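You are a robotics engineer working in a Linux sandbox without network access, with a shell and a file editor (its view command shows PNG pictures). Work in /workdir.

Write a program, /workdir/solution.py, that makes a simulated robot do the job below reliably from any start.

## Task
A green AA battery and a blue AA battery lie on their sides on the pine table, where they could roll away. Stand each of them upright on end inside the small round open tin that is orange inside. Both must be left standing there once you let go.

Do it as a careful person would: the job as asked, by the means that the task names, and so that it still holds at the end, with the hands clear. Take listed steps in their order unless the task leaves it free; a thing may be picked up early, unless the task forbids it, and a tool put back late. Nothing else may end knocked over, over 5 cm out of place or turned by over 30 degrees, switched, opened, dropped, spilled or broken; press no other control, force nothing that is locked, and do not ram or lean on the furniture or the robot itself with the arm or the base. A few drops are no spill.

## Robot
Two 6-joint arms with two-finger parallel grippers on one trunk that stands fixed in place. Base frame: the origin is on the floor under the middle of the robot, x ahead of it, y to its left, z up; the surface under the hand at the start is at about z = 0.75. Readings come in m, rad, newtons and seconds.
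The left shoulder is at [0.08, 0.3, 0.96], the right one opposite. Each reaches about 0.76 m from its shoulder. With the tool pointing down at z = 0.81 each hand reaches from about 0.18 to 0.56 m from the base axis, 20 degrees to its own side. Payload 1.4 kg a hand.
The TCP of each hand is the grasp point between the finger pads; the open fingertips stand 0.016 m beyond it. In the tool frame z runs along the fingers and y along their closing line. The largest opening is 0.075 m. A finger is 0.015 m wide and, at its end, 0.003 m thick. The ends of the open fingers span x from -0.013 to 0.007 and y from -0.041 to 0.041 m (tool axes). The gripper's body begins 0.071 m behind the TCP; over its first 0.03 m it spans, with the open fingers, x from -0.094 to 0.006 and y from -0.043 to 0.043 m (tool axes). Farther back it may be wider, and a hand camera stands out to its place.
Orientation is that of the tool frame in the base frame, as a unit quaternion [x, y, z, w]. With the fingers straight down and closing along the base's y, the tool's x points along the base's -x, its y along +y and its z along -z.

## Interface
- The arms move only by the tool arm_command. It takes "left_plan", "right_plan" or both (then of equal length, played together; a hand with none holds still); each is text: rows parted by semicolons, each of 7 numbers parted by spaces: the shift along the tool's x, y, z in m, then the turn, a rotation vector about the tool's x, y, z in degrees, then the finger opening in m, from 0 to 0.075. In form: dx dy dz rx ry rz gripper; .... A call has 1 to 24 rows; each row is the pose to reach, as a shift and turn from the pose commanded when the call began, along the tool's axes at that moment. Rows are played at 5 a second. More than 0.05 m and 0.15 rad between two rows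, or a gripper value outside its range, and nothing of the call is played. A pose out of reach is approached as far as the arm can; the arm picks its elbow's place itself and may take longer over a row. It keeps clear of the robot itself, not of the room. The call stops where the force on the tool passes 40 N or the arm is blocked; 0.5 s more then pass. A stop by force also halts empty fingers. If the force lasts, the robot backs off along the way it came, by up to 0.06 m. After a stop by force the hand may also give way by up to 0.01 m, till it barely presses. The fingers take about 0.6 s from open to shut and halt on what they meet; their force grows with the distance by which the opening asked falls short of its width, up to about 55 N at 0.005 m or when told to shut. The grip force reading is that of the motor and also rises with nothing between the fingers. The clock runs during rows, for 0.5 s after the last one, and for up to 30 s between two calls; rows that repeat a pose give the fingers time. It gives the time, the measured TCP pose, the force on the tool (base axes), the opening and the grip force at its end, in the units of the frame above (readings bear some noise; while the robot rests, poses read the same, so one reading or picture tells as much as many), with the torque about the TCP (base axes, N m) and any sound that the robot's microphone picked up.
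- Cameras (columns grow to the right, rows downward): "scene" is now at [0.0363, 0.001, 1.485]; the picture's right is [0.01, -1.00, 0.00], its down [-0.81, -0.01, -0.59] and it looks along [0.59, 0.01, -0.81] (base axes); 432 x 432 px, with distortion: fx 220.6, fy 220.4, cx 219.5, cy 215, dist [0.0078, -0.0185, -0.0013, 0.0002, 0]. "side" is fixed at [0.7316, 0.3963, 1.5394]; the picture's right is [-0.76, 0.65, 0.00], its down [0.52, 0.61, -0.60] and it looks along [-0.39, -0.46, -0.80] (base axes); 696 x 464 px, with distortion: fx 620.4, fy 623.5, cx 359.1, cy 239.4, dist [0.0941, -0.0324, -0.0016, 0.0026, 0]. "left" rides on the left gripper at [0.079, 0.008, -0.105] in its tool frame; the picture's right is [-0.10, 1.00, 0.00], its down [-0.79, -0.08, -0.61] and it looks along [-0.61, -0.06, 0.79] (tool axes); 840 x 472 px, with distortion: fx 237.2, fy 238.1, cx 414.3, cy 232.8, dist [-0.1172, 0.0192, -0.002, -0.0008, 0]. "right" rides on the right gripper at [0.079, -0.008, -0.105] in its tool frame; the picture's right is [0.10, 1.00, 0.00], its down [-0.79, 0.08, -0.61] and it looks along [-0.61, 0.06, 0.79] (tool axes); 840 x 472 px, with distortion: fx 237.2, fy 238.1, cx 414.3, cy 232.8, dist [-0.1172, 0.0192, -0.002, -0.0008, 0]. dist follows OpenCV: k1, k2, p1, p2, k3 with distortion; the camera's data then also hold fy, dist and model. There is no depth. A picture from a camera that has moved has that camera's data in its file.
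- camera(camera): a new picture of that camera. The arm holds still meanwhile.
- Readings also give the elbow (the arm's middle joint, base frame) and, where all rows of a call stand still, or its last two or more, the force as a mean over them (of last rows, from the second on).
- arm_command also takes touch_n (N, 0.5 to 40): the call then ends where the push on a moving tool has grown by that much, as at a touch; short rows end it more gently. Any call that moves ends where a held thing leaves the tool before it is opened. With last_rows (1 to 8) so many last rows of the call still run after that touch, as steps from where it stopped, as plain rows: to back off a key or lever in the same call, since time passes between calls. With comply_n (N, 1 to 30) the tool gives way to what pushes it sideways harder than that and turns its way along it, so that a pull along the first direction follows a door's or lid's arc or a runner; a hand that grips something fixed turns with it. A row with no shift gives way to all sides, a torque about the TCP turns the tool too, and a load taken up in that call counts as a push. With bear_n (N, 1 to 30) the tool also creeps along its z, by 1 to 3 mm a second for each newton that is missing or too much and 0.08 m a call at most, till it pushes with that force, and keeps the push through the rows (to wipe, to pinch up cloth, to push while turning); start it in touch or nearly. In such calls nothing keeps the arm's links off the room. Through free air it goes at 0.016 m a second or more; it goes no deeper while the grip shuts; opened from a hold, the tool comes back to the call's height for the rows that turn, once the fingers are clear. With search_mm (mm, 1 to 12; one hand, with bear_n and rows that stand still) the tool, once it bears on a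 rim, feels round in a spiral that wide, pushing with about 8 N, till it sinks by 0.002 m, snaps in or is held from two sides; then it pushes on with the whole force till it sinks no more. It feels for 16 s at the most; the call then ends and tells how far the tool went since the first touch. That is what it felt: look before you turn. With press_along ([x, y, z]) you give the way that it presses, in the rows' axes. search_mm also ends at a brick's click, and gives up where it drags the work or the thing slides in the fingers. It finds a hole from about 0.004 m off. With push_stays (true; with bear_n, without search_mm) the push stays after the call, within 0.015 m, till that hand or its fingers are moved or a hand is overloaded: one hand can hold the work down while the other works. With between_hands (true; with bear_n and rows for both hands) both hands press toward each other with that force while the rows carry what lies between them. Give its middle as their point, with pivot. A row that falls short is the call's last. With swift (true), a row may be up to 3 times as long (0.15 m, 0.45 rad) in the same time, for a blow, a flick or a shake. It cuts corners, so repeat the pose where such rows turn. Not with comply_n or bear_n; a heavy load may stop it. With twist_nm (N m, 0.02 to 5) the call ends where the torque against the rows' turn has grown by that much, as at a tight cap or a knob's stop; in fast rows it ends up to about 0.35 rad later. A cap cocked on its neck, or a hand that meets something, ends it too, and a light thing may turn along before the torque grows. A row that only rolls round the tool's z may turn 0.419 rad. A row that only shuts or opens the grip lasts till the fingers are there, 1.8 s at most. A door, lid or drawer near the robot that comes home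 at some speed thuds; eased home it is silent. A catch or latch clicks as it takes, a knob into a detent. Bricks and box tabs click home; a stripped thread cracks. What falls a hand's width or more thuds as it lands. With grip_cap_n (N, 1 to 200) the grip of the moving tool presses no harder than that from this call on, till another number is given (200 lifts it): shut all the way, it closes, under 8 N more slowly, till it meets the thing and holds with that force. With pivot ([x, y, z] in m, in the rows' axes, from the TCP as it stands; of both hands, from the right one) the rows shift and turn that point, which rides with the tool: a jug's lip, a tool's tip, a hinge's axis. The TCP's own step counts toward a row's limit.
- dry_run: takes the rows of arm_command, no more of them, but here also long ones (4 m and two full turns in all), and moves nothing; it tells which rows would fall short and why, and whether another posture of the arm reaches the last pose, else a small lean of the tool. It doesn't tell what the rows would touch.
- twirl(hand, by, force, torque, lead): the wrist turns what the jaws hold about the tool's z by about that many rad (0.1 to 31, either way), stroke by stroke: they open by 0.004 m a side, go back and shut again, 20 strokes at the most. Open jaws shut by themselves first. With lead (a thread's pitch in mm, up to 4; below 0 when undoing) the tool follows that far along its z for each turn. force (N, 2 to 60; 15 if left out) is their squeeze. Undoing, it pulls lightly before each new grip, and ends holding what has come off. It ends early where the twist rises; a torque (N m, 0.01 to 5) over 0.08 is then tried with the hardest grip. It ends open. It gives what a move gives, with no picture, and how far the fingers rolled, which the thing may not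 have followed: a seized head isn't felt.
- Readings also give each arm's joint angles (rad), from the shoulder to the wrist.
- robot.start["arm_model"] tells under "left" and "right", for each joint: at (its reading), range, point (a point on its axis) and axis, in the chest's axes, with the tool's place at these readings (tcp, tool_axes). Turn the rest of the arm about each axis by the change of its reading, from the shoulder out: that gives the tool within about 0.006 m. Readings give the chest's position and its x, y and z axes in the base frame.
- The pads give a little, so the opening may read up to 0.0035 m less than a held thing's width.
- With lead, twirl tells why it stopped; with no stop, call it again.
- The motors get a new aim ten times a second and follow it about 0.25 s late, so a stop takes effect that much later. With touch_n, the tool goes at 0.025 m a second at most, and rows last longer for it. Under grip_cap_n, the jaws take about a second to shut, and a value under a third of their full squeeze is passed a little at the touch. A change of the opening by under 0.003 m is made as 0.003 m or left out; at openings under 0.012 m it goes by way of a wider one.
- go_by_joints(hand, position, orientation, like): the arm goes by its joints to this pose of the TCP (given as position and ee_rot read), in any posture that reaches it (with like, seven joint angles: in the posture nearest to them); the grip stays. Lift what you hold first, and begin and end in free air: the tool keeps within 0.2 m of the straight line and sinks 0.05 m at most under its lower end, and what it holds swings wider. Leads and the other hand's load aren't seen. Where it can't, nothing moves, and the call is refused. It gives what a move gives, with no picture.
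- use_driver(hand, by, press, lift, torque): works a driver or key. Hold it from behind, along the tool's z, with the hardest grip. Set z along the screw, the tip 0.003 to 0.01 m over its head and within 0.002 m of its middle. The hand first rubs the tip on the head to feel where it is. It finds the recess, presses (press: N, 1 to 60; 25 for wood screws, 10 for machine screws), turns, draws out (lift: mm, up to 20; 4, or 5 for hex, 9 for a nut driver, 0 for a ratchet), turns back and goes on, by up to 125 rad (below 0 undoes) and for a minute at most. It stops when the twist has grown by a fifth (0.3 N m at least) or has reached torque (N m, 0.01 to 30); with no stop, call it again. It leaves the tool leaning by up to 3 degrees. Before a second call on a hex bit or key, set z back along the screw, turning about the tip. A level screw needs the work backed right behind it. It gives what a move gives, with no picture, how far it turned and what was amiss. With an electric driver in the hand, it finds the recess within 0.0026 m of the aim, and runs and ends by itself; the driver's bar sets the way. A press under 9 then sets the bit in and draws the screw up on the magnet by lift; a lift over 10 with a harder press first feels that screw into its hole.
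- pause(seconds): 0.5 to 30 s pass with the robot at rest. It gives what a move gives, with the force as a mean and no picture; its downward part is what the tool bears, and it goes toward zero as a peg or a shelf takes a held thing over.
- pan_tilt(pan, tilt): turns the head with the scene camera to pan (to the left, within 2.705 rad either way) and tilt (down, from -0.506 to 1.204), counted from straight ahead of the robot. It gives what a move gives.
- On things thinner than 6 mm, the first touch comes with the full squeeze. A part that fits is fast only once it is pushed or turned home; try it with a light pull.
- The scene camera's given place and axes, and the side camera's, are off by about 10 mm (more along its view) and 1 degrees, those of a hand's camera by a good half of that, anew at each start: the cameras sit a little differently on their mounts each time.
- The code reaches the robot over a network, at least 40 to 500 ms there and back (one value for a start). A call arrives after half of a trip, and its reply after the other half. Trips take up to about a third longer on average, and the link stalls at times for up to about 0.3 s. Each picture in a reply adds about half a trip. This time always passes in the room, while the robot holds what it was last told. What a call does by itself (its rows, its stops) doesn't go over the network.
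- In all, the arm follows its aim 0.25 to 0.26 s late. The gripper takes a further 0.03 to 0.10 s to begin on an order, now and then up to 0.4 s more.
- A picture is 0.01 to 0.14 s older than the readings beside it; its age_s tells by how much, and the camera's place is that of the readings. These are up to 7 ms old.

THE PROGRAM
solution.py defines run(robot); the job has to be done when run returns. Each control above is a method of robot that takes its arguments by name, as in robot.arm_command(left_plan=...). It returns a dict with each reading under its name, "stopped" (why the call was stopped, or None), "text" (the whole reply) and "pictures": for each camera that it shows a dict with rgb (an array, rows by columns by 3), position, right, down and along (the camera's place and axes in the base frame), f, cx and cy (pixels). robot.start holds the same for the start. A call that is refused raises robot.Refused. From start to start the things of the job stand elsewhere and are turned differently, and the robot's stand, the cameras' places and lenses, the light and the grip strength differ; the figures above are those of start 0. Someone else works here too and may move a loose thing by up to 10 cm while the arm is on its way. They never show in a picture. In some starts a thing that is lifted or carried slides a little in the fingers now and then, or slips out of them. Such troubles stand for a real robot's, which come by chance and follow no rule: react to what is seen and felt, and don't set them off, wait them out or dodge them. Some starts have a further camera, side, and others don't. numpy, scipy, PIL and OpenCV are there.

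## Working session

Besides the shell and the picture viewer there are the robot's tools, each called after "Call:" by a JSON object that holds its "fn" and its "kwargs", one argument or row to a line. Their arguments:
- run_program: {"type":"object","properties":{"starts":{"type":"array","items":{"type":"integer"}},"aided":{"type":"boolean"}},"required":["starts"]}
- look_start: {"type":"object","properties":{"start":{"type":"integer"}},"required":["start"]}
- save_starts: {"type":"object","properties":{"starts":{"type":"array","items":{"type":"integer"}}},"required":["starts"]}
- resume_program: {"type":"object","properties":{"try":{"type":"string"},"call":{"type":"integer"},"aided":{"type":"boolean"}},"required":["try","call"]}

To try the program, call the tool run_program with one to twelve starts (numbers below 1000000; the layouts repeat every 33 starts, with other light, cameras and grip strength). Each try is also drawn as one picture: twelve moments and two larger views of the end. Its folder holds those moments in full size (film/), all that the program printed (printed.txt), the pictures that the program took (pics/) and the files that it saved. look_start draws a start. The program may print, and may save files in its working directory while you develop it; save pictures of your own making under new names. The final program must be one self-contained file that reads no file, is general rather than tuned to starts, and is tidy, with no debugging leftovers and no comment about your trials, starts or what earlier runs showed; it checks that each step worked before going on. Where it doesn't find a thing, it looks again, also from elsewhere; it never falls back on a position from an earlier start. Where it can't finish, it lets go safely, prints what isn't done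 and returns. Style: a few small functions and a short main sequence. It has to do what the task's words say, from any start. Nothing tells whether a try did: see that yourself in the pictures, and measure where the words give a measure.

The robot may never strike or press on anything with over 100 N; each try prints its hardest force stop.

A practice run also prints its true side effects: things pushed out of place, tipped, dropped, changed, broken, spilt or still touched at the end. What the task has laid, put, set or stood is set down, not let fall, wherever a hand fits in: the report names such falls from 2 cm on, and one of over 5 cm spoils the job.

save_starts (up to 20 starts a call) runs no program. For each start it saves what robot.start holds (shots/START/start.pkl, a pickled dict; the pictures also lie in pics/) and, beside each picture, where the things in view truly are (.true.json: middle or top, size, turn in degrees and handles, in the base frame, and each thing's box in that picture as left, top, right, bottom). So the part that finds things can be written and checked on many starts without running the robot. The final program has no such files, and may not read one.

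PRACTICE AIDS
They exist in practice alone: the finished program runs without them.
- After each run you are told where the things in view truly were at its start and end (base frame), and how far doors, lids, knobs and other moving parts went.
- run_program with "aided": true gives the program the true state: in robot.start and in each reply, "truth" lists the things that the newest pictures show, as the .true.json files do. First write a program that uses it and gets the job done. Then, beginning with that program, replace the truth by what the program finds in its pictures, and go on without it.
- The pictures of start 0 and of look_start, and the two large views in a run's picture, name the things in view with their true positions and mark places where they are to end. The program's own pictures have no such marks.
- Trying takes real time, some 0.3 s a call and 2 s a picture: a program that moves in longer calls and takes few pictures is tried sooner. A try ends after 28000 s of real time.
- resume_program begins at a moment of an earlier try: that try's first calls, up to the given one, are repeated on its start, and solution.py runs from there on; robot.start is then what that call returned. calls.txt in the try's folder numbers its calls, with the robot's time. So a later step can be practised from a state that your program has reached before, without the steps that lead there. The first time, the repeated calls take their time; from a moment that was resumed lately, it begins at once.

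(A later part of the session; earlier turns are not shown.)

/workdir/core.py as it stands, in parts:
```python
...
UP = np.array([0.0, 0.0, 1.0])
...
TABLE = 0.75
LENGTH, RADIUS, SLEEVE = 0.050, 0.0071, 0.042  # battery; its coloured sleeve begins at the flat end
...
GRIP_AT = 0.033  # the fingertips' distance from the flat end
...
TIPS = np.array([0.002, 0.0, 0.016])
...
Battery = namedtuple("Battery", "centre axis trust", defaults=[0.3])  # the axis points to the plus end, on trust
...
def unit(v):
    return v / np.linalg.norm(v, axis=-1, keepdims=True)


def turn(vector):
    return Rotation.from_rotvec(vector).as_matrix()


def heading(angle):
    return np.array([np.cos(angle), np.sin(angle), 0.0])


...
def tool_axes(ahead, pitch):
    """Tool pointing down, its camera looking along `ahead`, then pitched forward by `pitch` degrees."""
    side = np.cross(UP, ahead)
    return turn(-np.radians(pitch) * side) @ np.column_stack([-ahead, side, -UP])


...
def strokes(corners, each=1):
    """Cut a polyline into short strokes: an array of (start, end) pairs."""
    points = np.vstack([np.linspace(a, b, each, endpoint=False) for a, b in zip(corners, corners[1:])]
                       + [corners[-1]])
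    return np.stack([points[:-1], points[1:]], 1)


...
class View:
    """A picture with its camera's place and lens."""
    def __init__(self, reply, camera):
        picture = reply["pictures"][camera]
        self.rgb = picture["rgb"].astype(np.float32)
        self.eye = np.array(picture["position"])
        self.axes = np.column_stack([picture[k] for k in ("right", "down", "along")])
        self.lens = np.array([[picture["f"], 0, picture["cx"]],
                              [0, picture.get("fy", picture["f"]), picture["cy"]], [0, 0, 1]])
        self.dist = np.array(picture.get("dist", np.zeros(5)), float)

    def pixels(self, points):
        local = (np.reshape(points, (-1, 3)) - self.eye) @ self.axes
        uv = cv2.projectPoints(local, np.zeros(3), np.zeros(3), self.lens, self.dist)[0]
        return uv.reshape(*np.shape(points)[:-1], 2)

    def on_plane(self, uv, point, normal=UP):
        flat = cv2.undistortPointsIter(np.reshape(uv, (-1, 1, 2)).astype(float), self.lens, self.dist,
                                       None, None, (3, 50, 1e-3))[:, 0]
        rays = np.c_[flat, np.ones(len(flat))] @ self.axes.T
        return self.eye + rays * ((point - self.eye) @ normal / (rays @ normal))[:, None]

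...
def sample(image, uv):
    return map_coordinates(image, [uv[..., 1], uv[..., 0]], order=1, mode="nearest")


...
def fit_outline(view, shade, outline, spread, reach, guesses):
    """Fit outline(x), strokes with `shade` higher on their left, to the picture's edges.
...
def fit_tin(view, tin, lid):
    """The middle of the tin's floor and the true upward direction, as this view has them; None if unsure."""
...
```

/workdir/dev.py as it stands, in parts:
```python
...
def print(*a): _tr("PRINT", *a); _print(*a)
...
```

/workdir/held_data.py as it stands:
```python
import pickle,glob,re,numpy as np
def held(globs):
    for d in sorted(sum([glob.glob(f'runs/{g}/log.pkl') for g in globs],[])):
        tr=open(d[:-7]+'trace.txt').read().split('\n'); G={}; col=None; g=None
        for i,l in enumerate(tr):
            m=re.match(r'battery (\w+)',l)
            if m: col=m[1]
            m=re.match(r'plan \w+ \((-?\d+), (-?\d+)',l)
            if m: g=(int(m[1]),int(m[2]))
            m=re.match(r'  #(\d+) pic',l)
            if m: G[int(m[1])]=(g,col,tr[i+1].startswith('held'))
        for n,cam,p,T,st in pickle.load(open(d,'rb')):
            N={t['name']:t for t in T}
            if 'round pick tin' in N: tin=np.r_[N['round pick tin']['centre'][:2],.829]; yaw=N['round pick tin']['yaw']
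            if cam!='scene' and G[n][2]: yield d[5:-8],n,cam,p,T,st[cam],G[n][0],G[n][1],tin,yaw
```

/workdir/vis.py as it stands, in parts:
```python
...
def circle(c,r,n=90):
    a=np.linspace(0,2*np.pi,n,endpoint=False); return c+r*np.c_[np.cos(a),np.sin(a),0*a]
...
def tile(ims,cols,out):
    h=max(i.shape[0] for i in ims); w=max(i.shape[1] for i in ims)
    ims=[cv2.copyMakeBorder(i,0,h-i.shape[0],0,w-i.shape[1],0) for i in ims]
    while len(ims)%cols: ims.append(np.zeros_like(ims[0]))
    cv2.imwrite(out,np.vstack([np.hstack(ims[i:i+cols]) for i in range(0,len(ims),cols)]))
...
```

```bash
cd /workdir && cat > mk_held.py <<'E'
exec(open('core.py').read())
import sys,pickle
from held_data import held
def log(*a,**k): pass
out=[]
for run,n,cam,p,T,st,g,col,tin,yaw in held(sys.argv[1:]):
    pos,ax,w,m=st; v=View({'pictures':{cam:p}},cam); v.eye=v.eye+ax@m
    f=fit_tin(v,tin,tin+.02*heading(np.radians(yaw)))
    B=[(i,t) for i,t in enumerate([t for t in T if 'batt' in t['name']]) if t['centre'][2]>.865]
    if f is None or not B: continue
    roll=None
    for n2,c2,p2,T2,s2 in pickle.load(open(f'runs/{run}/log.pkl','rb')):
        if n2<n and c2==cam and s2[cam][2]>.03:
            b=min([t for t in T2 if 'batt' in t['name']],key=lambda t:np.linalg.norm(t['centre']-s2[cam][0]),default=None)
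            if b: roll=b['tilt']
    out.append((run,n,cam,p,st,g,col,tin,f,B[0][1],roll))
pickle.dump(out,open('held.pkl','wb')); print(len(out))
E
python mk_held.py '011_*' '012_*'
cat > t_held.py <<'E'
exec(open('core.py').read())
import sys,pickle
from vis import tile
np.set_printoptions(precision=1,suppress=True,linewidth=200)
def log(*a,**k): pass
exec(open(sys.argv[1]).read())
ims=[];rows={};E=[]
for run,n,cam,p,st,g,col,tin,f,B,roll in pickle.load(open('held.pkl','rb')):
    pos,ax,w,m=st; v=View({'pictures':{cam:p}},cam); v.eye=v.eye+ax@m
    axis=tool_axes(np.array([1.,0,0]),90-g[0]).T@UP
    x,good,(foot,a),S=fit_held(v,pos,ax,axis,col)
    Rm=turn(np.cross(f[1],UP)); est=Rm@(pos+ax@(foot+.025*a)-f[0]); tru=B['centre']-tin-[0,0,.004]
    ah=unit(Rm@ax[:,2]*[1,1,0]); e=(tru-est)*1e3; e=np.array([e@ah,e@np.cross(UP,ah),e[2]])
    pe=np.degrees(np.arcsin(-Rm@ax@a@ah))-(B['tilt']-90) if roll<12 else np.nan
    k=(run,col)
    if k not in rows:
        im=cv2.resize((255*np.clip(v.rgb[130:275,385:450]/np.percentile(v.rgb[130:275,385:450],97),0,1)**.7).astype(np.uint8)[...,::-1].copy(),None,fx=3,fy=3,interpolation=cv2.INTER_CUBIC)
        for q,gd in zip(v.pixels(S).mean(1),good): cv2.circle(im,tuple(((q-[385,130]+.5)*3).astype(int).tolist()),1,(0,255,255) if gd else (255,0,255),-1)
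        cv2.putText(im,f'{run[9:]} {np.degrees(x[3]):.0f}',(5,18),0,.55,(0,0,255),1); ims.append(im)
    rows.setdefault(k,[]).append(np.r_[x[:3]*1e3,np.degrees(x[3]),good.mean(),e,pe]); E.append(np.r_[e,pe])
if len(sys.argv)>2:
  for k,r in rows.items():
    r=np.array(r); print(k[0][4:],k[1][0],'pitch',r[:,3],'perr',r[:,8],'x',r[0,[0,1,2,4]],'err',r[0,5:8])
print('mean',np.nanmean(E,0),'std',np.nanstd(E,0),'max',np.nanmax(np.abs(E),0))
tile(ims,8,'v/a.png')
E
cat > h1.py <<'E'
import os
CAP=float(os.environ.get('CAP',.6)); SL=float(os.environ.get('SL',.042)); SIDE=int(os.environ.get('SIDE',8)); DS=float(os.environ.get('DS',.002))
def sleeve_outline(eye, foot, axis, radius=RADIUS):
    side = unit(np.cross(axis, eye - foot)); front=np.cross(side,axis)
    angles = np.linspace(1.3, -1.3, 17)[:, None]
    end = foot + radius * (np.cos(angles) * front + np.sin(angles) * side)
    top = end[::-1] + SL * axis
    return np.vstack([strokes(end), strokes([end[-1], top[0]], SIDE), strokes(top), strokes([top[-1], end[0]], SIDE)])
def fit_held(v,pos,ax,axis,col):
    r,g,b=np.moveaxis(np.log(cv2.GaussianBlur(v.rgb,(0,0),.6)+5),-1,0)
    tint=(g if col=='green' else b)-r
    n=np.cross([0,1,0],axis); mid=TIPS-.001*n+.008*axis
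    inner=sample(tint,v.pixels(pos+(mid+np.linspace(-.03,0,20)[:,None]*axis)@ax.T))
    shade=-np.minimum(cv2.morphologyEx(tint,cv2.MORPH_CLOSE,np.ones((5,5))),CAP*np.percentile(inner,70))
    def pose(x):
        a=turn([0,x[3],0])@axis
        return mid+x[1]*np.array([0,1,0])+x[2]*n+(x[0]-GRIP_AT-.008)*a,a
    def outline(x):
        f,a=pose(x); return sleeve_outline(v.eye,pos+ax@f,ax@a)
    x,good=fit_outline(v,shade,outline,np.array([.01,.002,DS,.5]),12,[np.array([0,0,0,p]) for p in (-.75,-.6,-.45,-.3,0)])
    return x,good,pose(x),outline(x)
E
for c in .4 .6 .8 3; do echo CAP $c; CAP=$c python t_held.py h1.py; done; python t_held.py h1.py v
```

```text
57
CAP .4
mean [ 4.3  0.2  0.3 -1.1] std [5.6 1.  2.3 4. ] max [25.1  3.7 10.7 11.8]
CAP .6
mean [ 3.6  0.2  0.1 -0.2] std [5.7 1.  2.3 3.8] max [24.9  3.7 10.6 12.7]
CAP .8
mean [2.7 0.2 0.1 0.4] std [5.5 1.  2.3 3.7] max [24.7  3.7 10.6  9.7]
CAP 3
mean [ 0.7  0.2 -0.2  1.9] std [5.2 1.1 2.3 4.2] max [24.4  4.2 10.6 13.5]
start0 g pitch [1.1 3.2] perr [-2.2 -3.5] x [-1.3  0.3 -1.2  0.8] err [ 2.6  0.2 -0.6]
start0 b pitch [2.4 1. ] perr [-4.5 -2.9] x [-6.2 -0.7 -1.1  0.8] err [ 4.7 -0.3 -1.1]
start1 g pitch [ 2.  -2.8 -1.1] perr [-0.1  4.6  2.9] x [ 4.6 -1.5 -0.9  0.9] err [ 1.2  1.1 -0.8]
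start1 b pitch [1.3 2.7 1.5 1.1] perr [ 0.5 -0.8  0.8  0.5] x [ 2.8  0.2 -2.1  1. ] err [ 4.5  2.1 -0.7]
start2 g pitch [ 6.8 11.3  7.2] perr [ -8.2 -12.7  -8.8] x [-1.7 -0.2 -0.5  0.4] err [ 3.8 -0.6 -0. ]
start2 b pitch [ 0.4  2.9 -0.3] perr [-0.9 -3.8 -0.7] x [ 1.6 -0.2 -1.3  0.9] err [ 0.3 -0.3 -0.3]
start3 g pitch [ 2.2  4.4 -0. ] perr [ 1.3 -0.7  4.4] x [ 2.8 -1.2  1.7  0.8] err [-3.6 -1.5 -0.8]
start3 b pitch [-3.8] perr [nan] x [ 1.7 -1.4  1.   0.9] err [ 1.2  3.5 -2.3]
start10 g pitch [-23.4  11.5 -23.5   0.3  -0.8] perr [nan nan nan nan nan] x [-0.2  0.8  0.9  0.9] err [ 0.7 -0.4 -0.9]
start10 b pitch [2.  5.5 0.9] perr [ 1.2 -2.3  2.2] x [ 0.5  0.4 -1.   1. ] err [ 1.1 -0.4 -1.3]
start13 g pitch [4.9 0.7] perr [nan nan] x [ 0.  -0.2 -1.3  0.9] err [ 0.4  0.7 -1.6]
start13 b pitch [2.2 1. ] perr [-2.6 -0.5] x [-5.6  0.4 -1.9  1. ] err [ 3.8 -0.2 -1. ]
start3 g pitch [6.8 1.5 2.4] perr [nan nan nan] x [ 1.8 -0.3  0.8  0.9] err [-2.2 -1.7 -1.6]
start3 b pitch [-5.1  0.6  2.1] perr [ 5.6 -0.5 -2.6] x [ 1.8 -0.3  0.7  0.9] err [ 1.6  3.7 -1.6]
start4 g pitch [-3.8 -4.5] perr [1.7 2.4] x [ 0.7 -0.1  0.1  0.9] err [ 2.1  0.7 -0.4]
start4 b pitch [-3.  -4.1] perr [0.8 2.1] x [-0.5 -0.  -2.1  0.9] err [ 2.6 -1.1 -0.8]
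start5 g pitch [1.1 1.1 1.5] perr [-1.1 -0.8 -1.6] x [-1.7 -0.5 -3.8  0.9] err [ 3.3  0.1 -0.6]
start5 b pitch [-16.6 -16.2 -15.2] perr [5.1 5.5 4.9] x [ 1.  -0.2  0.8  0.7] err [ 1.7 -1.1 -0.5]
start6 g pitch [5.6 0.1 0.4] perr [-3.6  3.2  2.8] x [ 3.2  1.3 -1.7  0.9] err [-0.4  0.9 -1.2]
start8 g pitch [-41.   -1.4  10.1] perr [nan nan nan] x [-2.3 -0.7  0.2  0.2] err [ 3.4  1.3 -0.1]
start9 g pitch [-34.5 -34.3] perr [3.2 1.6] x [-5.9 -1.3  1.2  0.8] err [ 1.6 -0.4 -1.2]
mean [ 3.6  0.2  0.1 -0.2] std [5.7 1.  2.3 3.8] max [24.9  3.7 10.6 12.7]
```

```bash
cd /workdir && cat > mk_lie.py <<'E'
import sys,pickle,glob,re,numpy as np
out=[]
for d in sorted(sum([glob.glob(f'runs/{g}/log.pkl') for g in sys.argv[1:]],[])):
    tr=open(d[:-7]+'trace.txt').read().split('\n'); G={}; col=g=None
    for i,l in enumerate(tr):
        m=re.match(r'battery (\w+)',l)
        if m: col=m[1]
        m=re.match(r'plan \w+ \((-?\d+), (-?\d+), (-?\d+)',l)
        if m: g=tuple(map(int,m.groups()))
        m=re.match(r'  #(\d+) pic',l)
        if m: G[int(m[1])]=(g,col,any(x.startswith('seen') for x in tr[i+1:i+4]))
    for n,cam,p,T,st in pickle.load(open(d,'rb')):
        if cam=='scene' or not G[n][2]: continue
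        B=[t for t in T if 'batt' in t['name'] and t['centre'][2]<.76]
        if not B: continue
        b=min(B,key=lambda t:np.linalg.norm(t['centre']-st[cam][0]))
        if np.linalg.norm(b['centre']-st[cam][0])<.2: out.append((d[5:-8],n,cam,p,st[cam],G[n][0],G[n][1],b))
pickle.dump(out,open('lie.pkl','wb')); print(len(out))
E
python mk_lie.py '010_*' '011_*' '012_*'
cat > /tmp/m.py <<'E'
import sys; sys.path.insert(0,'/workdir')
import pickle,cv2,numpy as np; from vis import tile
W={('012_start3',113),('012_start6',103),('012_start11',30),('012_start12',23),('012_start8',11),('012_start8',26)}
ims=[]
for run,n,cam,p,st,g,col,b in pickle.load(open('lie.pkl','rb')):
    if (run,n) in W:
        c=p['rgb'][130:300,350:490].astype(np.float32); r,g_,b_=np.moveaxis(np.log(cv2.GaussianBlur(c,(0,0),.8)+10),-1,0)
        t=(g_ if col=='green' else b_)-r; u=g_-b_ if col=='green' else b_-g_
        f=lambda t:cv2.applyColorMap(np.clip(128+t*256,0,255).astype(np.uint8),cv2.COLORMAP_JET)
        ims.append(cv2.resize(np.vstack([(255*(c/255)**.5).astype(np.uint8)[...,::-1],f(t),f(u)]),None,fx=2,fy=2))
tile(ims,6,'v/a.png')
E
python /tmp/m.py
```

```text
390
```

View /workdir/v/a.png

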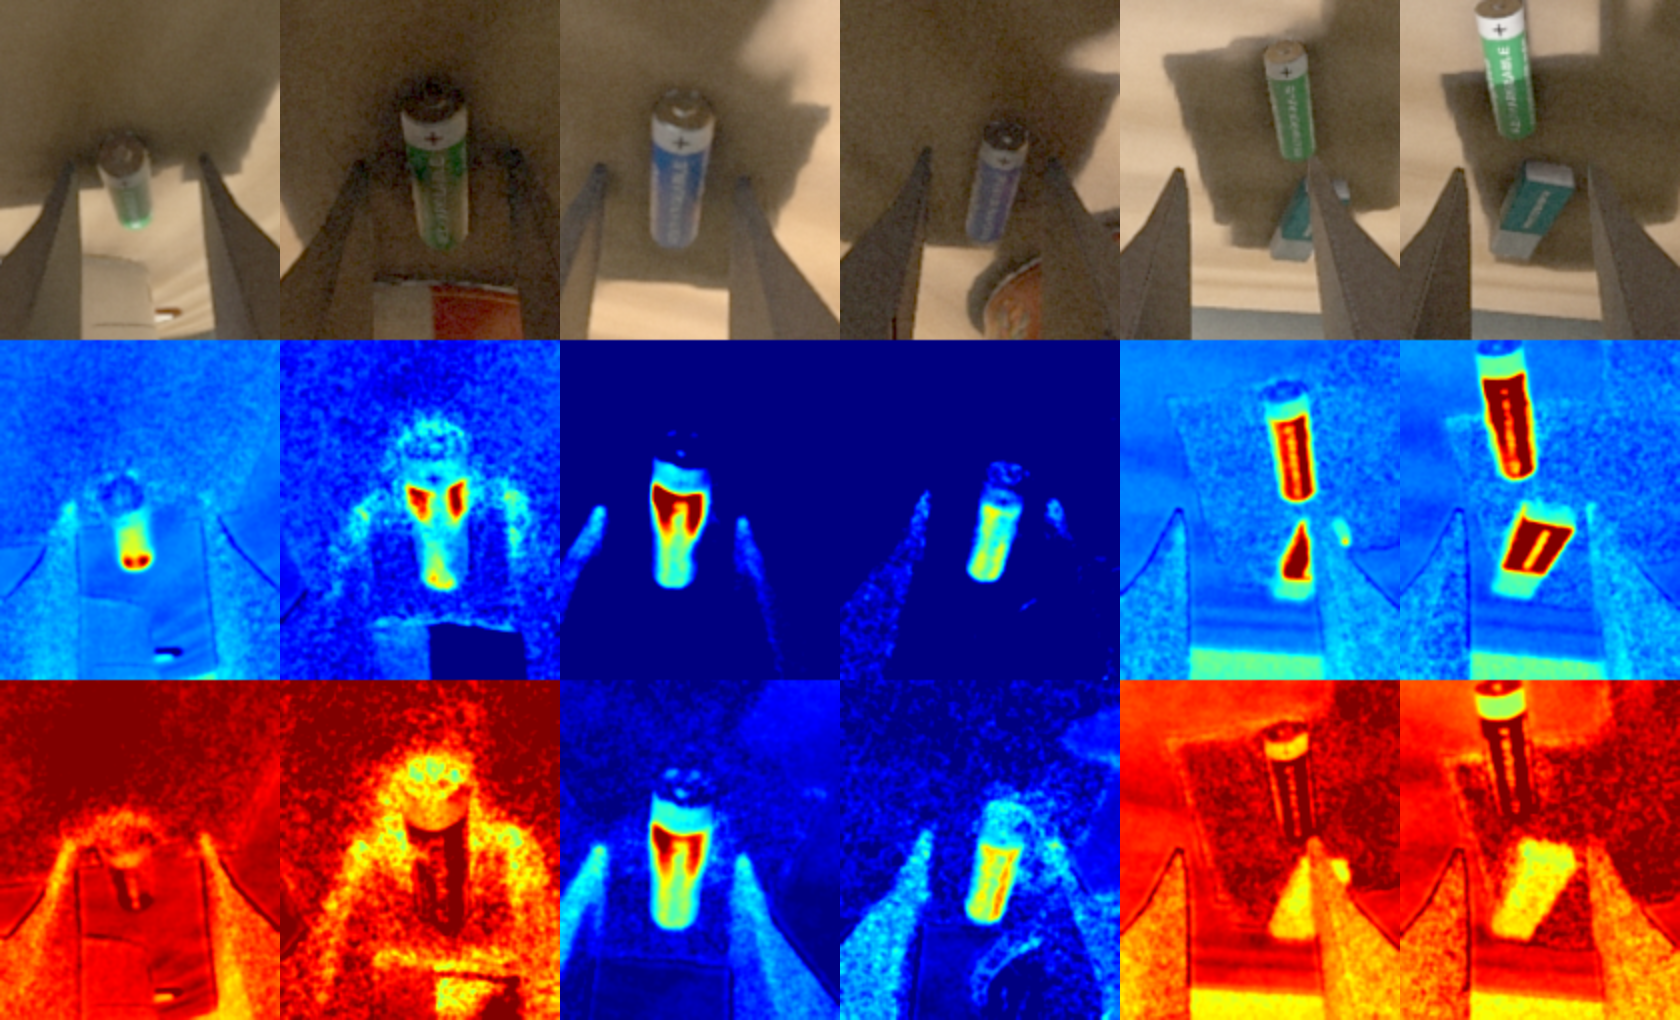

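```bash
cd /workdir && cp core.py core_old.py && cat > m1.py <<'E'
import os
P=lambda k,d: float(os.environ.get(k,d))
def _pixels(self, points):
    local = (points - self.eye) @ self.axes
    x, y = local[..., 0] / local[..., 2], local[..., 1] / local[..., 2]
    (k1, k2, p1, p2, k3), rr = self.dist, x * x + y * y
    scale = 1 + rr * (k1 + rr * (k2 + rr * k3)) + 2 * (p1 * y + p2 * x)
    return np.stack([x * scale + p2 * rr, y * scale + p1 * rr], -1) * self.lens.diagonal()[:2] + self.lens[:2, 2]
View.pixels=_pixels
def heading(angle):
    return np.stack([np.cos(angle), np.sin(angle), 0 * angle], -1)

def shades(view, colour):
    r, g, b = np.moveaxis(np.log(cv2.GaussianBlur(view.rgb, (0, 0), P('BL',.7)) + P('C',10)), -1, 0)
    tint = np.minimum(g - r, 2*g + r - 3 * b) if colour == "green" else np.minimum(b - r, 2 * (b - g))
    return np.clip(tint, P('LO',-0.35), P('HI',0.35)), P('WB',1.5) * np.minimum(r,b) - np.maximum(r,g)

def fit_battery(view, tint, white, pose, guesses, steps, prior=None):
    def score(x, margin):
        foot, axis = pose(x)
        side = unit(np.cross(axis, view.eye - foot))
        frame = np.stack([axis, side, np.cross(side, axis)], 1)
        def mean(image, along, across):
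            spots = np.array([(a, b, np.sqrt(max(RADIUS ** 2 - b ** 2, 0))) for a in along for b in across])
            return sample(image, view.pixels(foot[:, None] + spots @ frame)).mean(1)
        wide, long, band = np.linspace(-1, 1, 7) * (RADIUS - margin), np.linspace(0.003, SLEEVE - 0.003, 7), (0.044, 0.047)
        s= (mean(tint, (margin, SLEEVE - margin), wide) - mean(tint, (-margin, SLEEVE + margin), wide)
                + mean(tint, long, (margin - RADIUS, RADIUS - margin)) - mean(tint, long, (-margin - RADIUS, RADIUS + margin)))
        if white is not None: s=s+P('LAM',.3)*(mean(white, band, wide) - np.maximum(mean(white, band, [-0.011]), mean(white, band, [0.011])))
        return s if prior is None else s-prior(x)
    random, x = np.random.default_rng(0), guesses
    pixel = np.linalg.norm(pose(x)[0][0] - view.eye) / view.lens[0, 0]
    for fine in 0.7 ** np.arange(7):
        x = x[random.integers(len(x), size=3000 if fine==1 else 800)]
        x = x + random.normal(size=x.shape) * steps * fine
        scores = score(x, max(0.004 * fine, P('PX',1.5)*pixel) if pixel<.0026 else .004)
        x = x[np.argsort(scores)[-30:]]
    return x[-1], scores.max()

def find_lying(view, colour, height, plausible, earlier=None):
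    tint, white = shades(view, colour)
    uv=np.argwhere(tint > 0.05)[:, ::-1]
    if not len(uv): return None
    seeds = view.on_plane(uv, height * UP)
    seeds = seeds[plausible(seeds)]
    if not len(seeds): return None
    def pose(x):
        axis = heading(x[:, 2])
        return np.c_[x[:, :2], 0 * x[:, 2] + height] - SLEEVE / 2 * axis, axis
    steps=np.array([.006,.006,.3])
    guesses=np.c_[np.tile(seeds[:,:2],(20,1)),np.repeat(np.linspace(0,6,20),len(seeds))]
    x,s=fit_battery(view,tint,white,pose,guesses,steps)
    fits=[fit_battery(view,tint,white,pose,x[None]+[0,0,k*np.pi],steps/2) for k in (0,1)]
    (x2,s2),(x,s)=sorted(fits,key=lambda f:f[1])
    foot,axis=pose(x[None])
    return Battery(foot[0]+LENGTH/2*axis[0],axis[0],s-s2),s
E
cat > t_lie.py <<'E'
exec(open('core.py').read())
import sys,pickle,time
from multiprocessing import Pool
from vis import tile
np.set_printoptions(precision=1,suppress=True,linewidth=200)
def log(*a,**k): pass
exec(open('m1.py').read())
D=pickle.load(open('lie.pkl','rb'))
def one(i):
    run,n,cam,p,st,g,col,b=D[i]
    pos,ax,w,m=st; v=View({'pictures':{cam:p}},cam); v.eye=v.eye+ax@m
    c=np.array(b['centre']); a=heading(np.radians(b['yaw']))
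    tip=(pos+ax@TIPS)[2]; h=tip+RADIUS if tip<.762 else TABLE+RADIUS
    r=find_lying(v,col,h,lambda s:np.linalg.norm((s-c)[:,:2],axis=1)<.07)
    if r is None: return [np.nan]*3+[0,0]
    B,s=r; e=(B.centre-c)*1e3
    return [e@a,e@np.cross(UP,a),np.degrees(np.arctan2(np.cross(a,B.axis)[2],a@B.axis)),B.trust,s]
t=time.time(); cv2.setNumThreads(1)
with Pool() as p: R=np.array(p.map(one,range(len(D))))
lean=np.array([d[5][0] for d in D])
for l in sorted(set(lean)):
    r=R[lean==l]; ok=np.abs(r[:,2])<15
    print(l,len(r),'none',np.isnan(r[:,0]).sum(),'flip',(np.abs(r[:,2])>160).sum(),'bad',((np.abs(r[:,2])>15)&(np.abs(r[:,2])<160)).sum(),'mean',r[ok,:3].mean(0),'std',r[ok,:3].std(0),'trust',np.percentile(r[ok,3],[0,10,50]).round(2).tolist(),'score',np.percentile(r[ok,4],[0,10,50]).round(2).tolist())
if len(sys.argv)>1:
  for d,r in zip(D,R):
    if not abs(r[2])<15 or r[4]<.4: print(d[0],d[1],d[5],d[6],r[:3],r[3:].round(2).tolist())
print(time.time()-t)
E
nproc; export OMP_NUM_THREADS=1 OPENBLAS_NUM_THREADS=1; python t_lie.py v
```

```text
2
-28 28 none 0 flip 1 bad 9 mean [14.2  1.4 -1.2] std [13.8  5.   4.6] trust [0.01, 0.12, 0.27] score [0.25, 0.42, 0.47]
-15 110 none 0 flip 3 bad 0 mean [-0.8  2.4  1.3] std [2.9 2.1 2.9] trust [0.07, 0.25, 0.31] score [0.45, 0.63, 0.83]
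0 16 none 0 flip 1 bad 0 mean [-3.5  1.   3.3] std [4.4 1.8 2.6] trust [0.14, 0.17, 0.3] score [0.62, 0.76, 1.0]
15 36 none 0 flip 1 bad 0 mean [-2.1  0.  -0.1] std [1.8 1.6 2.4] trust [0.04, 0.09, 0.19] score [0.52, 0.68, 0.99]
20 32 none 0 flip 3 bad 0 mean [-2.6  0.3 -1.9] std [3.7 3.7 1.9] trust [0.05, 0.11, 0.13] score [0.65, 0.78, 0.82]
25 168 none 0 flip 2 bad 1 mean [ 0.7 -0.4  0.7] std [4.7 4.7 2.2] trust [0.01, 0.06, 0.19] score [0.41, 0.69, 0.95]
011_start0 110 (20, 0, 1) blue [ -2.   -3.7 177.9] [0.04, 0.45]
012_start11 28 (-28, 0, -1) green [ 3.5 18.6 82.5] [0.19, 0.42]
012_start11 30 (-28, 0, -1) green [  17.   -73.9 -115.9] [0.24, 0.41]
012_start11 77 (-28, 0, -1) green [  19.   -74.7 -118.7] [0.21, 0.38]
012_start11 106 (-28, 0, -1) green [  18.7  -76.9 -126.2] [0.19, 0.36]
012_start11 135 (-28, 0, -1) green [  17.1  -74.5 -113.9] [0.11, 0.38]
012_start11 161 (-28, 0, -1) green [ 2.2 18.9 83.9] [0.17, 0.4]
012_start11 163 (-28, 0, -1) green [  16.1  -73.1 -114.6] [0.2, 0.4]
012_start11 181 (-28, 0, -1) green [  20.5  -75.5 -120.3] [0.18, 0.46]
012_start11 192 (-28, 0, -1) green [  14.1  -78.8 -123. ] [0.08, 0.34]
012_start13 46 (20, 0, 1) green [-14.1   4.4 177.6] [0.0, 0.79]
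012_start14 14 (-15, 0, 1) green [  -2.   -4. -176.] [0.0, 0.39]
012_start14 21 (-15, 0, 1) green [ -11.1   -4.5 -175.9] [0.03, 0.37]
012_start14 23 (-15, 0, 1) green [  -8.3   -2.5 -173. ] [0.0, 0.34]
012_start3 12 (15, 0, 1) green [ -12.9  -13.8 -177.9] [0.08, 0.47]
012_start3 16 (0, 0, 1) green [-12.2   1.4 179.6] [0.01, 0.57]
012_start3 57 (20, 0, 1) green [ -10.    -2.4 -178.1] [0.04, 0.91]
012_start3 251 (25, 0, 1) blue [ -11.8   -5.6 -174.7] [0.01, 1.02]
012_start7 11 (25, -8, 1) green [ 22.    9.3 -48.6] [0.17, 0.96]
012_start7 24 (-28, 0, -1) green [   3.8    4.6 -179.3] [0.09, 0.34]
012_start7 35 (-28, 0, -1) green [5.2 3.8 1.1] [0.01, 0.25]
012_start9 52 (25, 0, 1) green [ -11.2   -2.  -177.7] [0.0, 0.67]
20.653831481933594
```

```bash
cd /workdir && cat > v_lie.py <<'E'
import sys
src=open('t_lie.py').read(); exec(src[:src.index('def one')])
W=[tuple(a.split(':')) for a in sys.argv[1:]]; ims=[]
for run,n,cam,p,st,g,col,b in D:
    if (run,str(n)) not in W: continue
    pos,ax,w,m=st; v=View({'pictures':{cam:p}},cam); v.eye=v.eye+ax@m
    c=np.array(b['centre']); tip=(pos+ax@TIPS)[2]; h=tip+RADIUS if tip<.762 else TABLE+RADIUS
    B,s=find_lying(v,col,h,lambda s:np.linalg.norm((s-c)[:,:2],axis=1)<.07)
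    x0,y0=np.maximum(v.pixels(c).astype(int)-[80,70],0); t,wh=shades(v,col)
    cr=lambda a:cv2.resize(np.ascontiguousarray(a[y0:y0+140,x0:x0+160]),None,fx=2,fy=2)
    im=cr((255*(v.rgb/255)**.6).astype(np.uint8)[...,::-1])
    for a,k in ((-.025,(255,0,255)),(.017,(0,255,255)),(.025,(0,0,255))):
        for q in v.pixels(B.centre+a*B.axis+np.array([[-1],[1]])*RADIUS*np.cross(UP,B.axis)): cv2.circle(im,tuple(((q-[x0,y0]+.5)*2).astype(int).tolist()),2,k,-1)
    cv2.putText(im,f'{run[9:]} {n}',(5,18),0,.55,(0,0,255),1)
    f=lambda t:cv2.applyColorMap(np.clip(128+t*256,0,255).astype(np.uint8),cv2.COLORMAP_JET)
    ims.append(np.vstack([im,cr(f(t)),cr(f((wh-np.median(wh[y0:y0+140,x0:x0+160]))/2))]))
tile(ims,5,'v/a.png')
E
python v_lie.py 011_start0:110 012_start11:28 012_start11:30 012_start13:46 012_start14:21 012_start3:57 012_start3:251 012_start7:24 012_start9:52 012_start3:12
```

```text
(no output)
```

View /workdir/v/a.png

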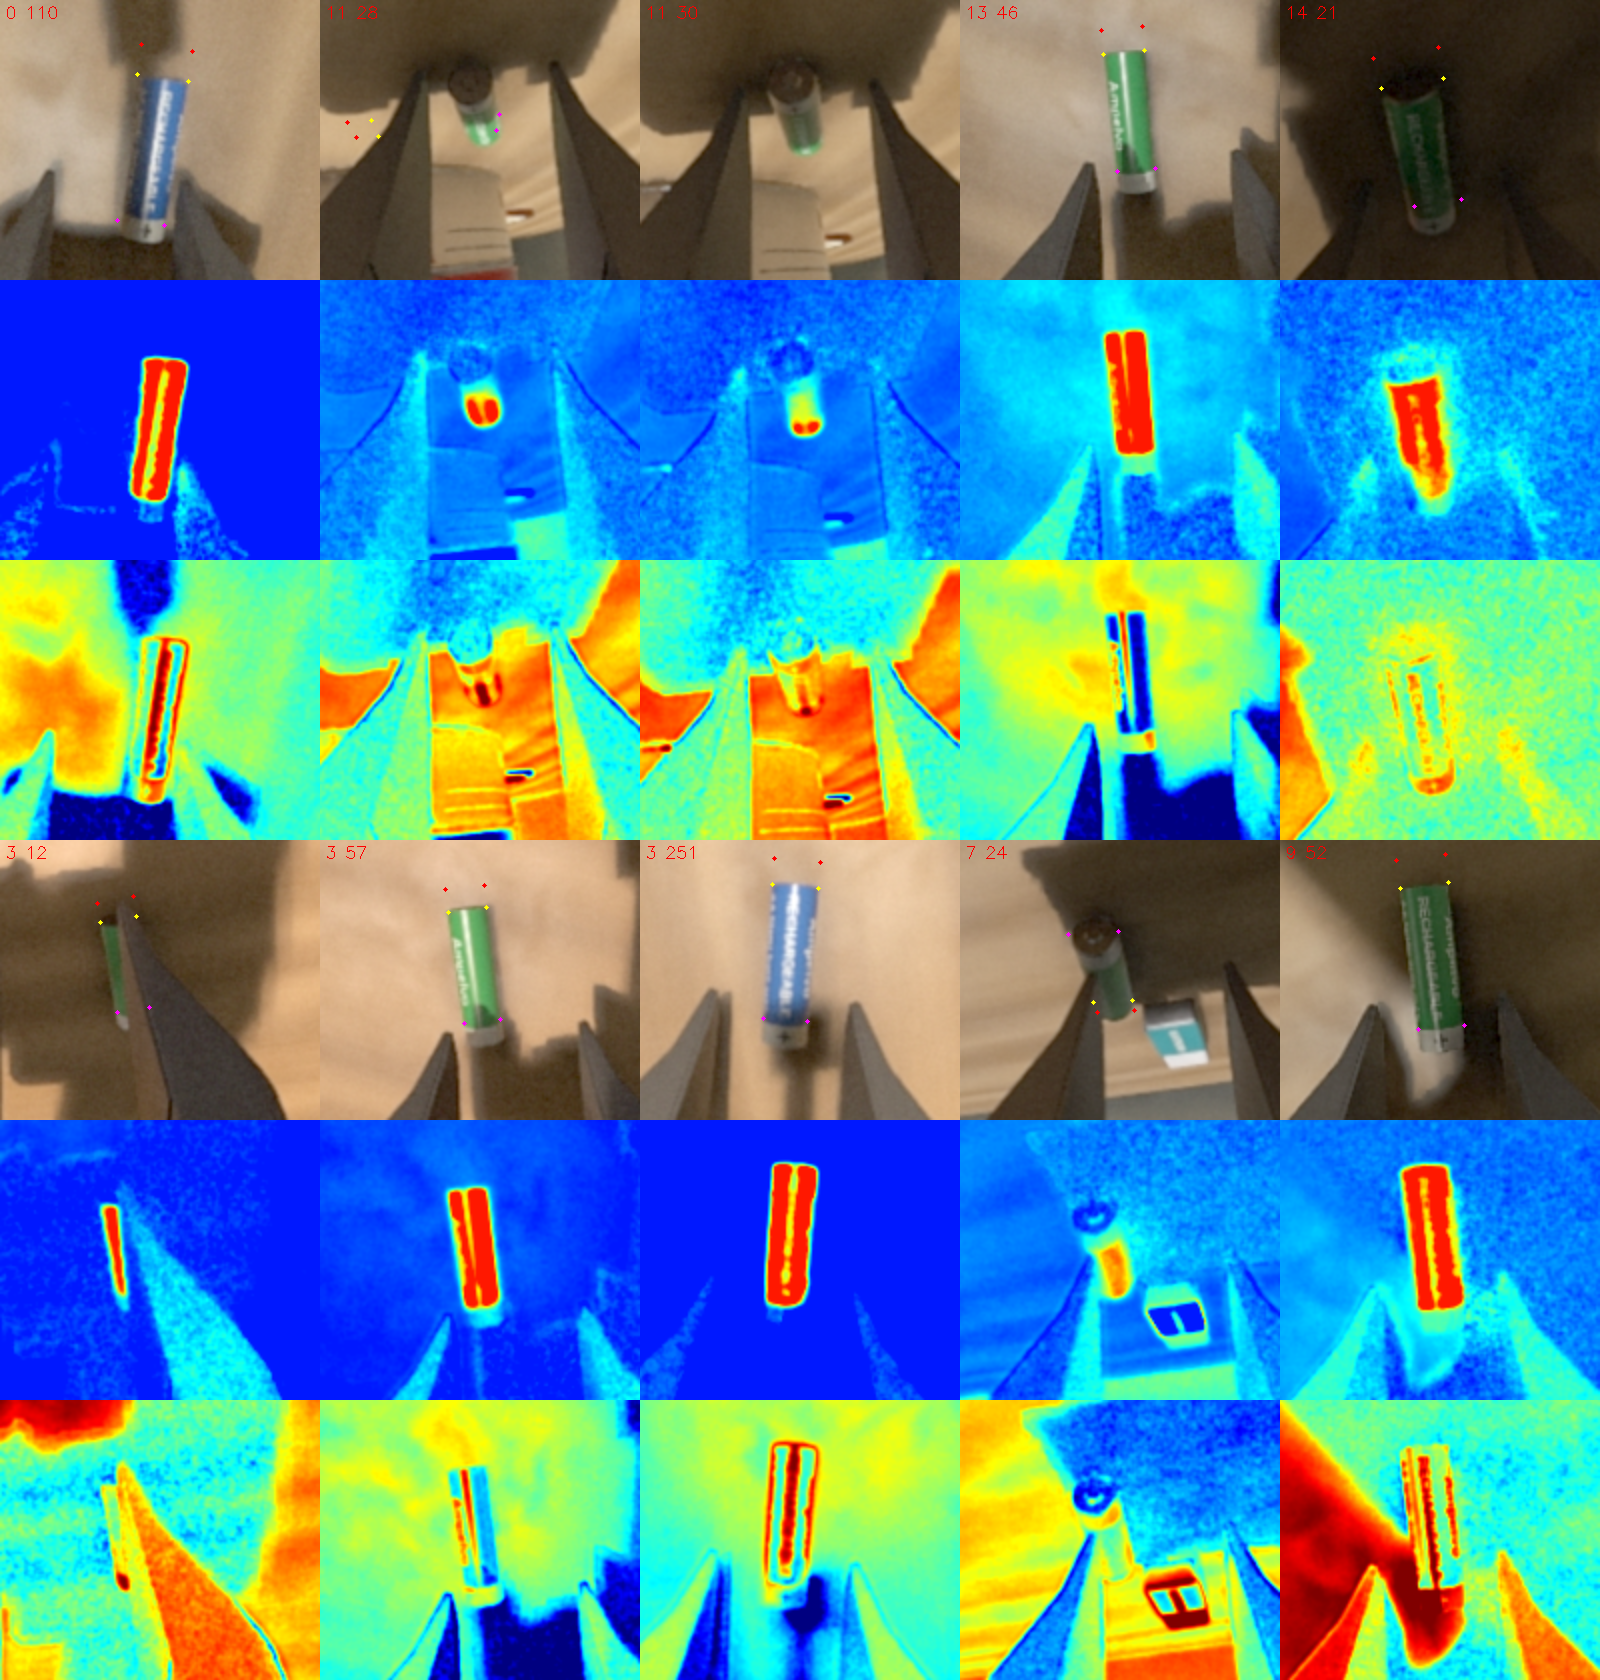

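```bash
cd /workdir && export OMP_NUM_THREADS=1 OPENBLAS_NUM_THREADS=1; cat t_plan.py; cat sc_data.py; python t_plan.py 1 2>&1 | cut -c1-200 | tail -60
```

```text
import pickle,time,sys
exec(open('core.py').read())
from kin import truth
def log(*a,image=None,**k):
    global IM
    if image is not None: IM=image
class Fake:
    def __init__(s,st,p): s.start=st; s.p=p
    def camera(s,camera): return {'pictures':{camera:s.p}}
    def pan_tilt(s,**k): pass
np.set_printoptions(precision=3,suppress=True)
ims=[]
from sc_data import scenes
for s,p in scenes():
    st=pickle.load(open(f'shots/{s}/start.pkl','rb')); R=Fake(st,p); T=truth(s)
    try: sc=Scene(R)
    except Setback as e: print(s,e); continue
    ims.append((IM*255).astype(np.uint8)[::-1,::-1,None].repeat(3,2))
    tin=[t['centre'] for t in T if t['name']=='round pick tin'][0]
    o=f'{s} tin err {np.round((sc.tin-tin)[:2]*1e3)} off {np.round((sc.lid-sc.tin)[:2]*1e3)} wall {np.degrees(bearing(sc.back)):.0f} {sc.wall-sc.back@tin:.2f} n{len(sc.spots)}'
    arms=[Arm(R,'left'),Arm(R,'right')]
    B=sorted([t for t in T if 'batt' in t['name']],key=lambda t:-t['centre'][1])
    for c,t,sg in zip(COLOURS,B,(1,-1)):
        b=find_battery(sc.view,c,.757,sc.on_table); tb=Battery(np.array(t['centre']),heading(np.radians(t['yaw'])))
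        o+=f' | {c[0]} '+('None' if b is None else f'{np.linalg.norm(b.centre-tb.centre)*1e3:.0f}mm {np.degrees(np.arccos(np.clip(b.axis@tb.axis,-1,1))):.0f}d')
        if len(sys.argv)>1:
            t0=time.time()
            try: g,pl=plan(sc,arms,tb,sc.tin+sg*SLOT*unit(sc.tin*[1,1,0])); o+=f' {g.arm.name[0]}{g[1:]} '+('' if pl is None else f'mv{np.linalg.norm(pl.centre-tb.centre):.2f}')
            except Setback as e: o+=' UNREACH'
            o+=f' {time.time()-t0:.1f}s'
    print(o)
from vis import tile
tile(ims,6,'v/a.png')
import pickle,glob,re
def scenes():
    for d in sorted(glob.glob('runs/00[78]_start*'),key=lambda d:int(d.split('start')[1])):
        s=int(d.split('start')[1]); L=pickle.load(open(d+'/log.pkl','rb'))
        yield s,L[0][2]
0 tin err [-9. -6.] off [20.  1.] wall 0 0.29 n287 | g 6mm 1d l(20, 0, 1)  0.0s | b 8mm 1d r(15, 0, -1) mv0.09 0.0s
1 tin err [ -6. -13.] off [16.  0.] wall -1 0.24 n304 | g 17mm 6d l(20, 0, 1)  0.0s | b 12mm 6d r(25, 0, 1)  0.0s
2 tin err [ 5. 12.] off [15.  3.] wall 0 0.25 n370 | g 11mm 2d l(25, 0, 1)  0.0s | b 13mm 1d r(25, 0, 1)  0.0s
3 tin err [-11.   1.] off [15. -1.] wall -0 0.31 n322 | g 6mm 0d l(15, 0, 1) mv0.09 0.1s | b 16mm 3d r(-15, 0, -1) mv0.06 0.2s
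4 tin err [17.  3.] off [18.  5.] wall 1 0.28 n345 | g 13mm 6d r(25, 0, 1)  0.0s | b 12mm 5d r(25, 0, 1)  0.0s
5 tin err [5. 1.] off [15.  4.] wall -1 0.26 n375 | g 9mm 2d l(25, 0, 1)  0.0s | b 6mm 3d r(25, 0, 1)  0.0s
6 tin err [10. 11.] off [15.  4.] wall 0 0.26 n389 | g 16mm 2d l(25, 0, 1)  0.0s | b 24mm 176d r(-15, 0, -1) mv0.08 0.1s
7 tin err [10.  6.] off [15. -3.] wall 0 0.26 n380 | g 12mm 0d l(25, -8, 1)  0.0s | b 2mm 0d r(15, 0, 1) mv0.07 0.1s
8 tin err [ -7. -29.] off [17. -3.] wall 0 0.25 n374 | g 32mm 1d l(-15, 0, -1) mv0.05 0.2s | b 29mm 3d l(25, 0, 1)  0.0s
9 tin err [-4. 11.] off [14.  1.] wall 1 0.24 n282 | g 9mm 4d l(0, 0, 1) mv0.08 0.0s | b 15mm 5d r(-38, 0, -1) mv0.07 0.2s
10 tin err [ 3. -0.] off [17.  4.] wall 0 0.25 n348 | g 4mm 7d l(0, 0, -1) mv0.09 0.1s | b 10mm 0d r(25, 0, 1)  0.0s
11 tin err [ 3. -3.] off [15.  3.] wall 0 0.43 n366 | g 2mm 3d l(-28, 0, -1) mv0.07 0.1s | b 5mm 2d r(-15, 0, -1) mv0.09 0.1s
12 tin err [19. -2.] off [14. 17.] wall 44 0.36 n277 | g 20mm 1d l(-15, 0, -1) mv0.08 0.0s | b 15mm 3d r(-28, 0, -1) mv0.06 0.2s
13 tin err [  2. -12.] off [18.  0.] wall -0 0.25 n334 | g 21mm 7d l(0, 0, 1) mv0.06 0.1s | b 4mm 0d r(25, 0, 1)  0.0s
14 tin err [29. -8.] off [16.  3.] wall -0 0.29 n383 | g 30mm 5d l(-15, 0, 1) mv0.05 0.2s | b 32mm 8d r(0, 0, 1) mv0.05 0.1s
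17 tin err [ 6. -6.] off [19.  2.] wall 0 0.26 n370 | g 9mm 3d l(-28, 0, 1) mv0.08 0.1s | b 13mm 1d r(-28, 0, 1) mv0.11 0.2s
18 tin err [ 1. -9.] off [ 6. 14.] wall 46 0.36 n324 | g 11mm 3d l(25, 0, 1)  0.0s | b 15mm 1d r(-28, 0, 1) mv0.50 0.4s
20 tin err [-14.  17.] off [10. 13.] wall 44 0.41 n325 | g 25mm 1d l(-28, 0, 1) mv0.14 0.0s | b 25mm 5d r(-28, 0, -1) mv0.39 1.4s
21 tin err [20. 20.] off [14.  0.] wall 0 0.37 n402 | g 27mm 3d l(0, 0, -1) mv0.07 0.1s | b 20mm 1d r(15, 0, 1) mv0.06 0.1s
23 tin err [7. 1.] off [13.  1.] wall 0 0.26 n407 | g 8mm 3d r(-15, 0, 1) mv0.08 0.1s | b 5mm 4d r(15, 0, 1) mv0.07 0.1s
24 tin err [-3. 10.] off [10. 14.] wall 46 0.34 n244 | g 3mm 2d l(0, -10, 1) mv0.09 0.8s | b 16mm 6d r(-28, 0, -1) mv0.07 0.2s
25 tin err [4. 4.] off [16.  1.] wall -1 0.26 n359 | g 12mm 0d l(0, 0, -1) mv0.07 0.1s | b 6mm 2d r(25, 0, 1)  0.0s
27 tin err [ -3. -14.] off [15. -1.] wall 0 0.36 n372 | g 14mm 3d l(25, 0, 1)  0.0s | b 14mm 2d r(15, 0, -1) mv0.11 0.1s
31 tin err [-12.  16.] off [19. -1.] wall -0 0.28 n296 | g 22mm 4d l(0, 0, 1) mv0.08 0.1s | b 23mm 1d r(25, 0, 1)  0.0s
```

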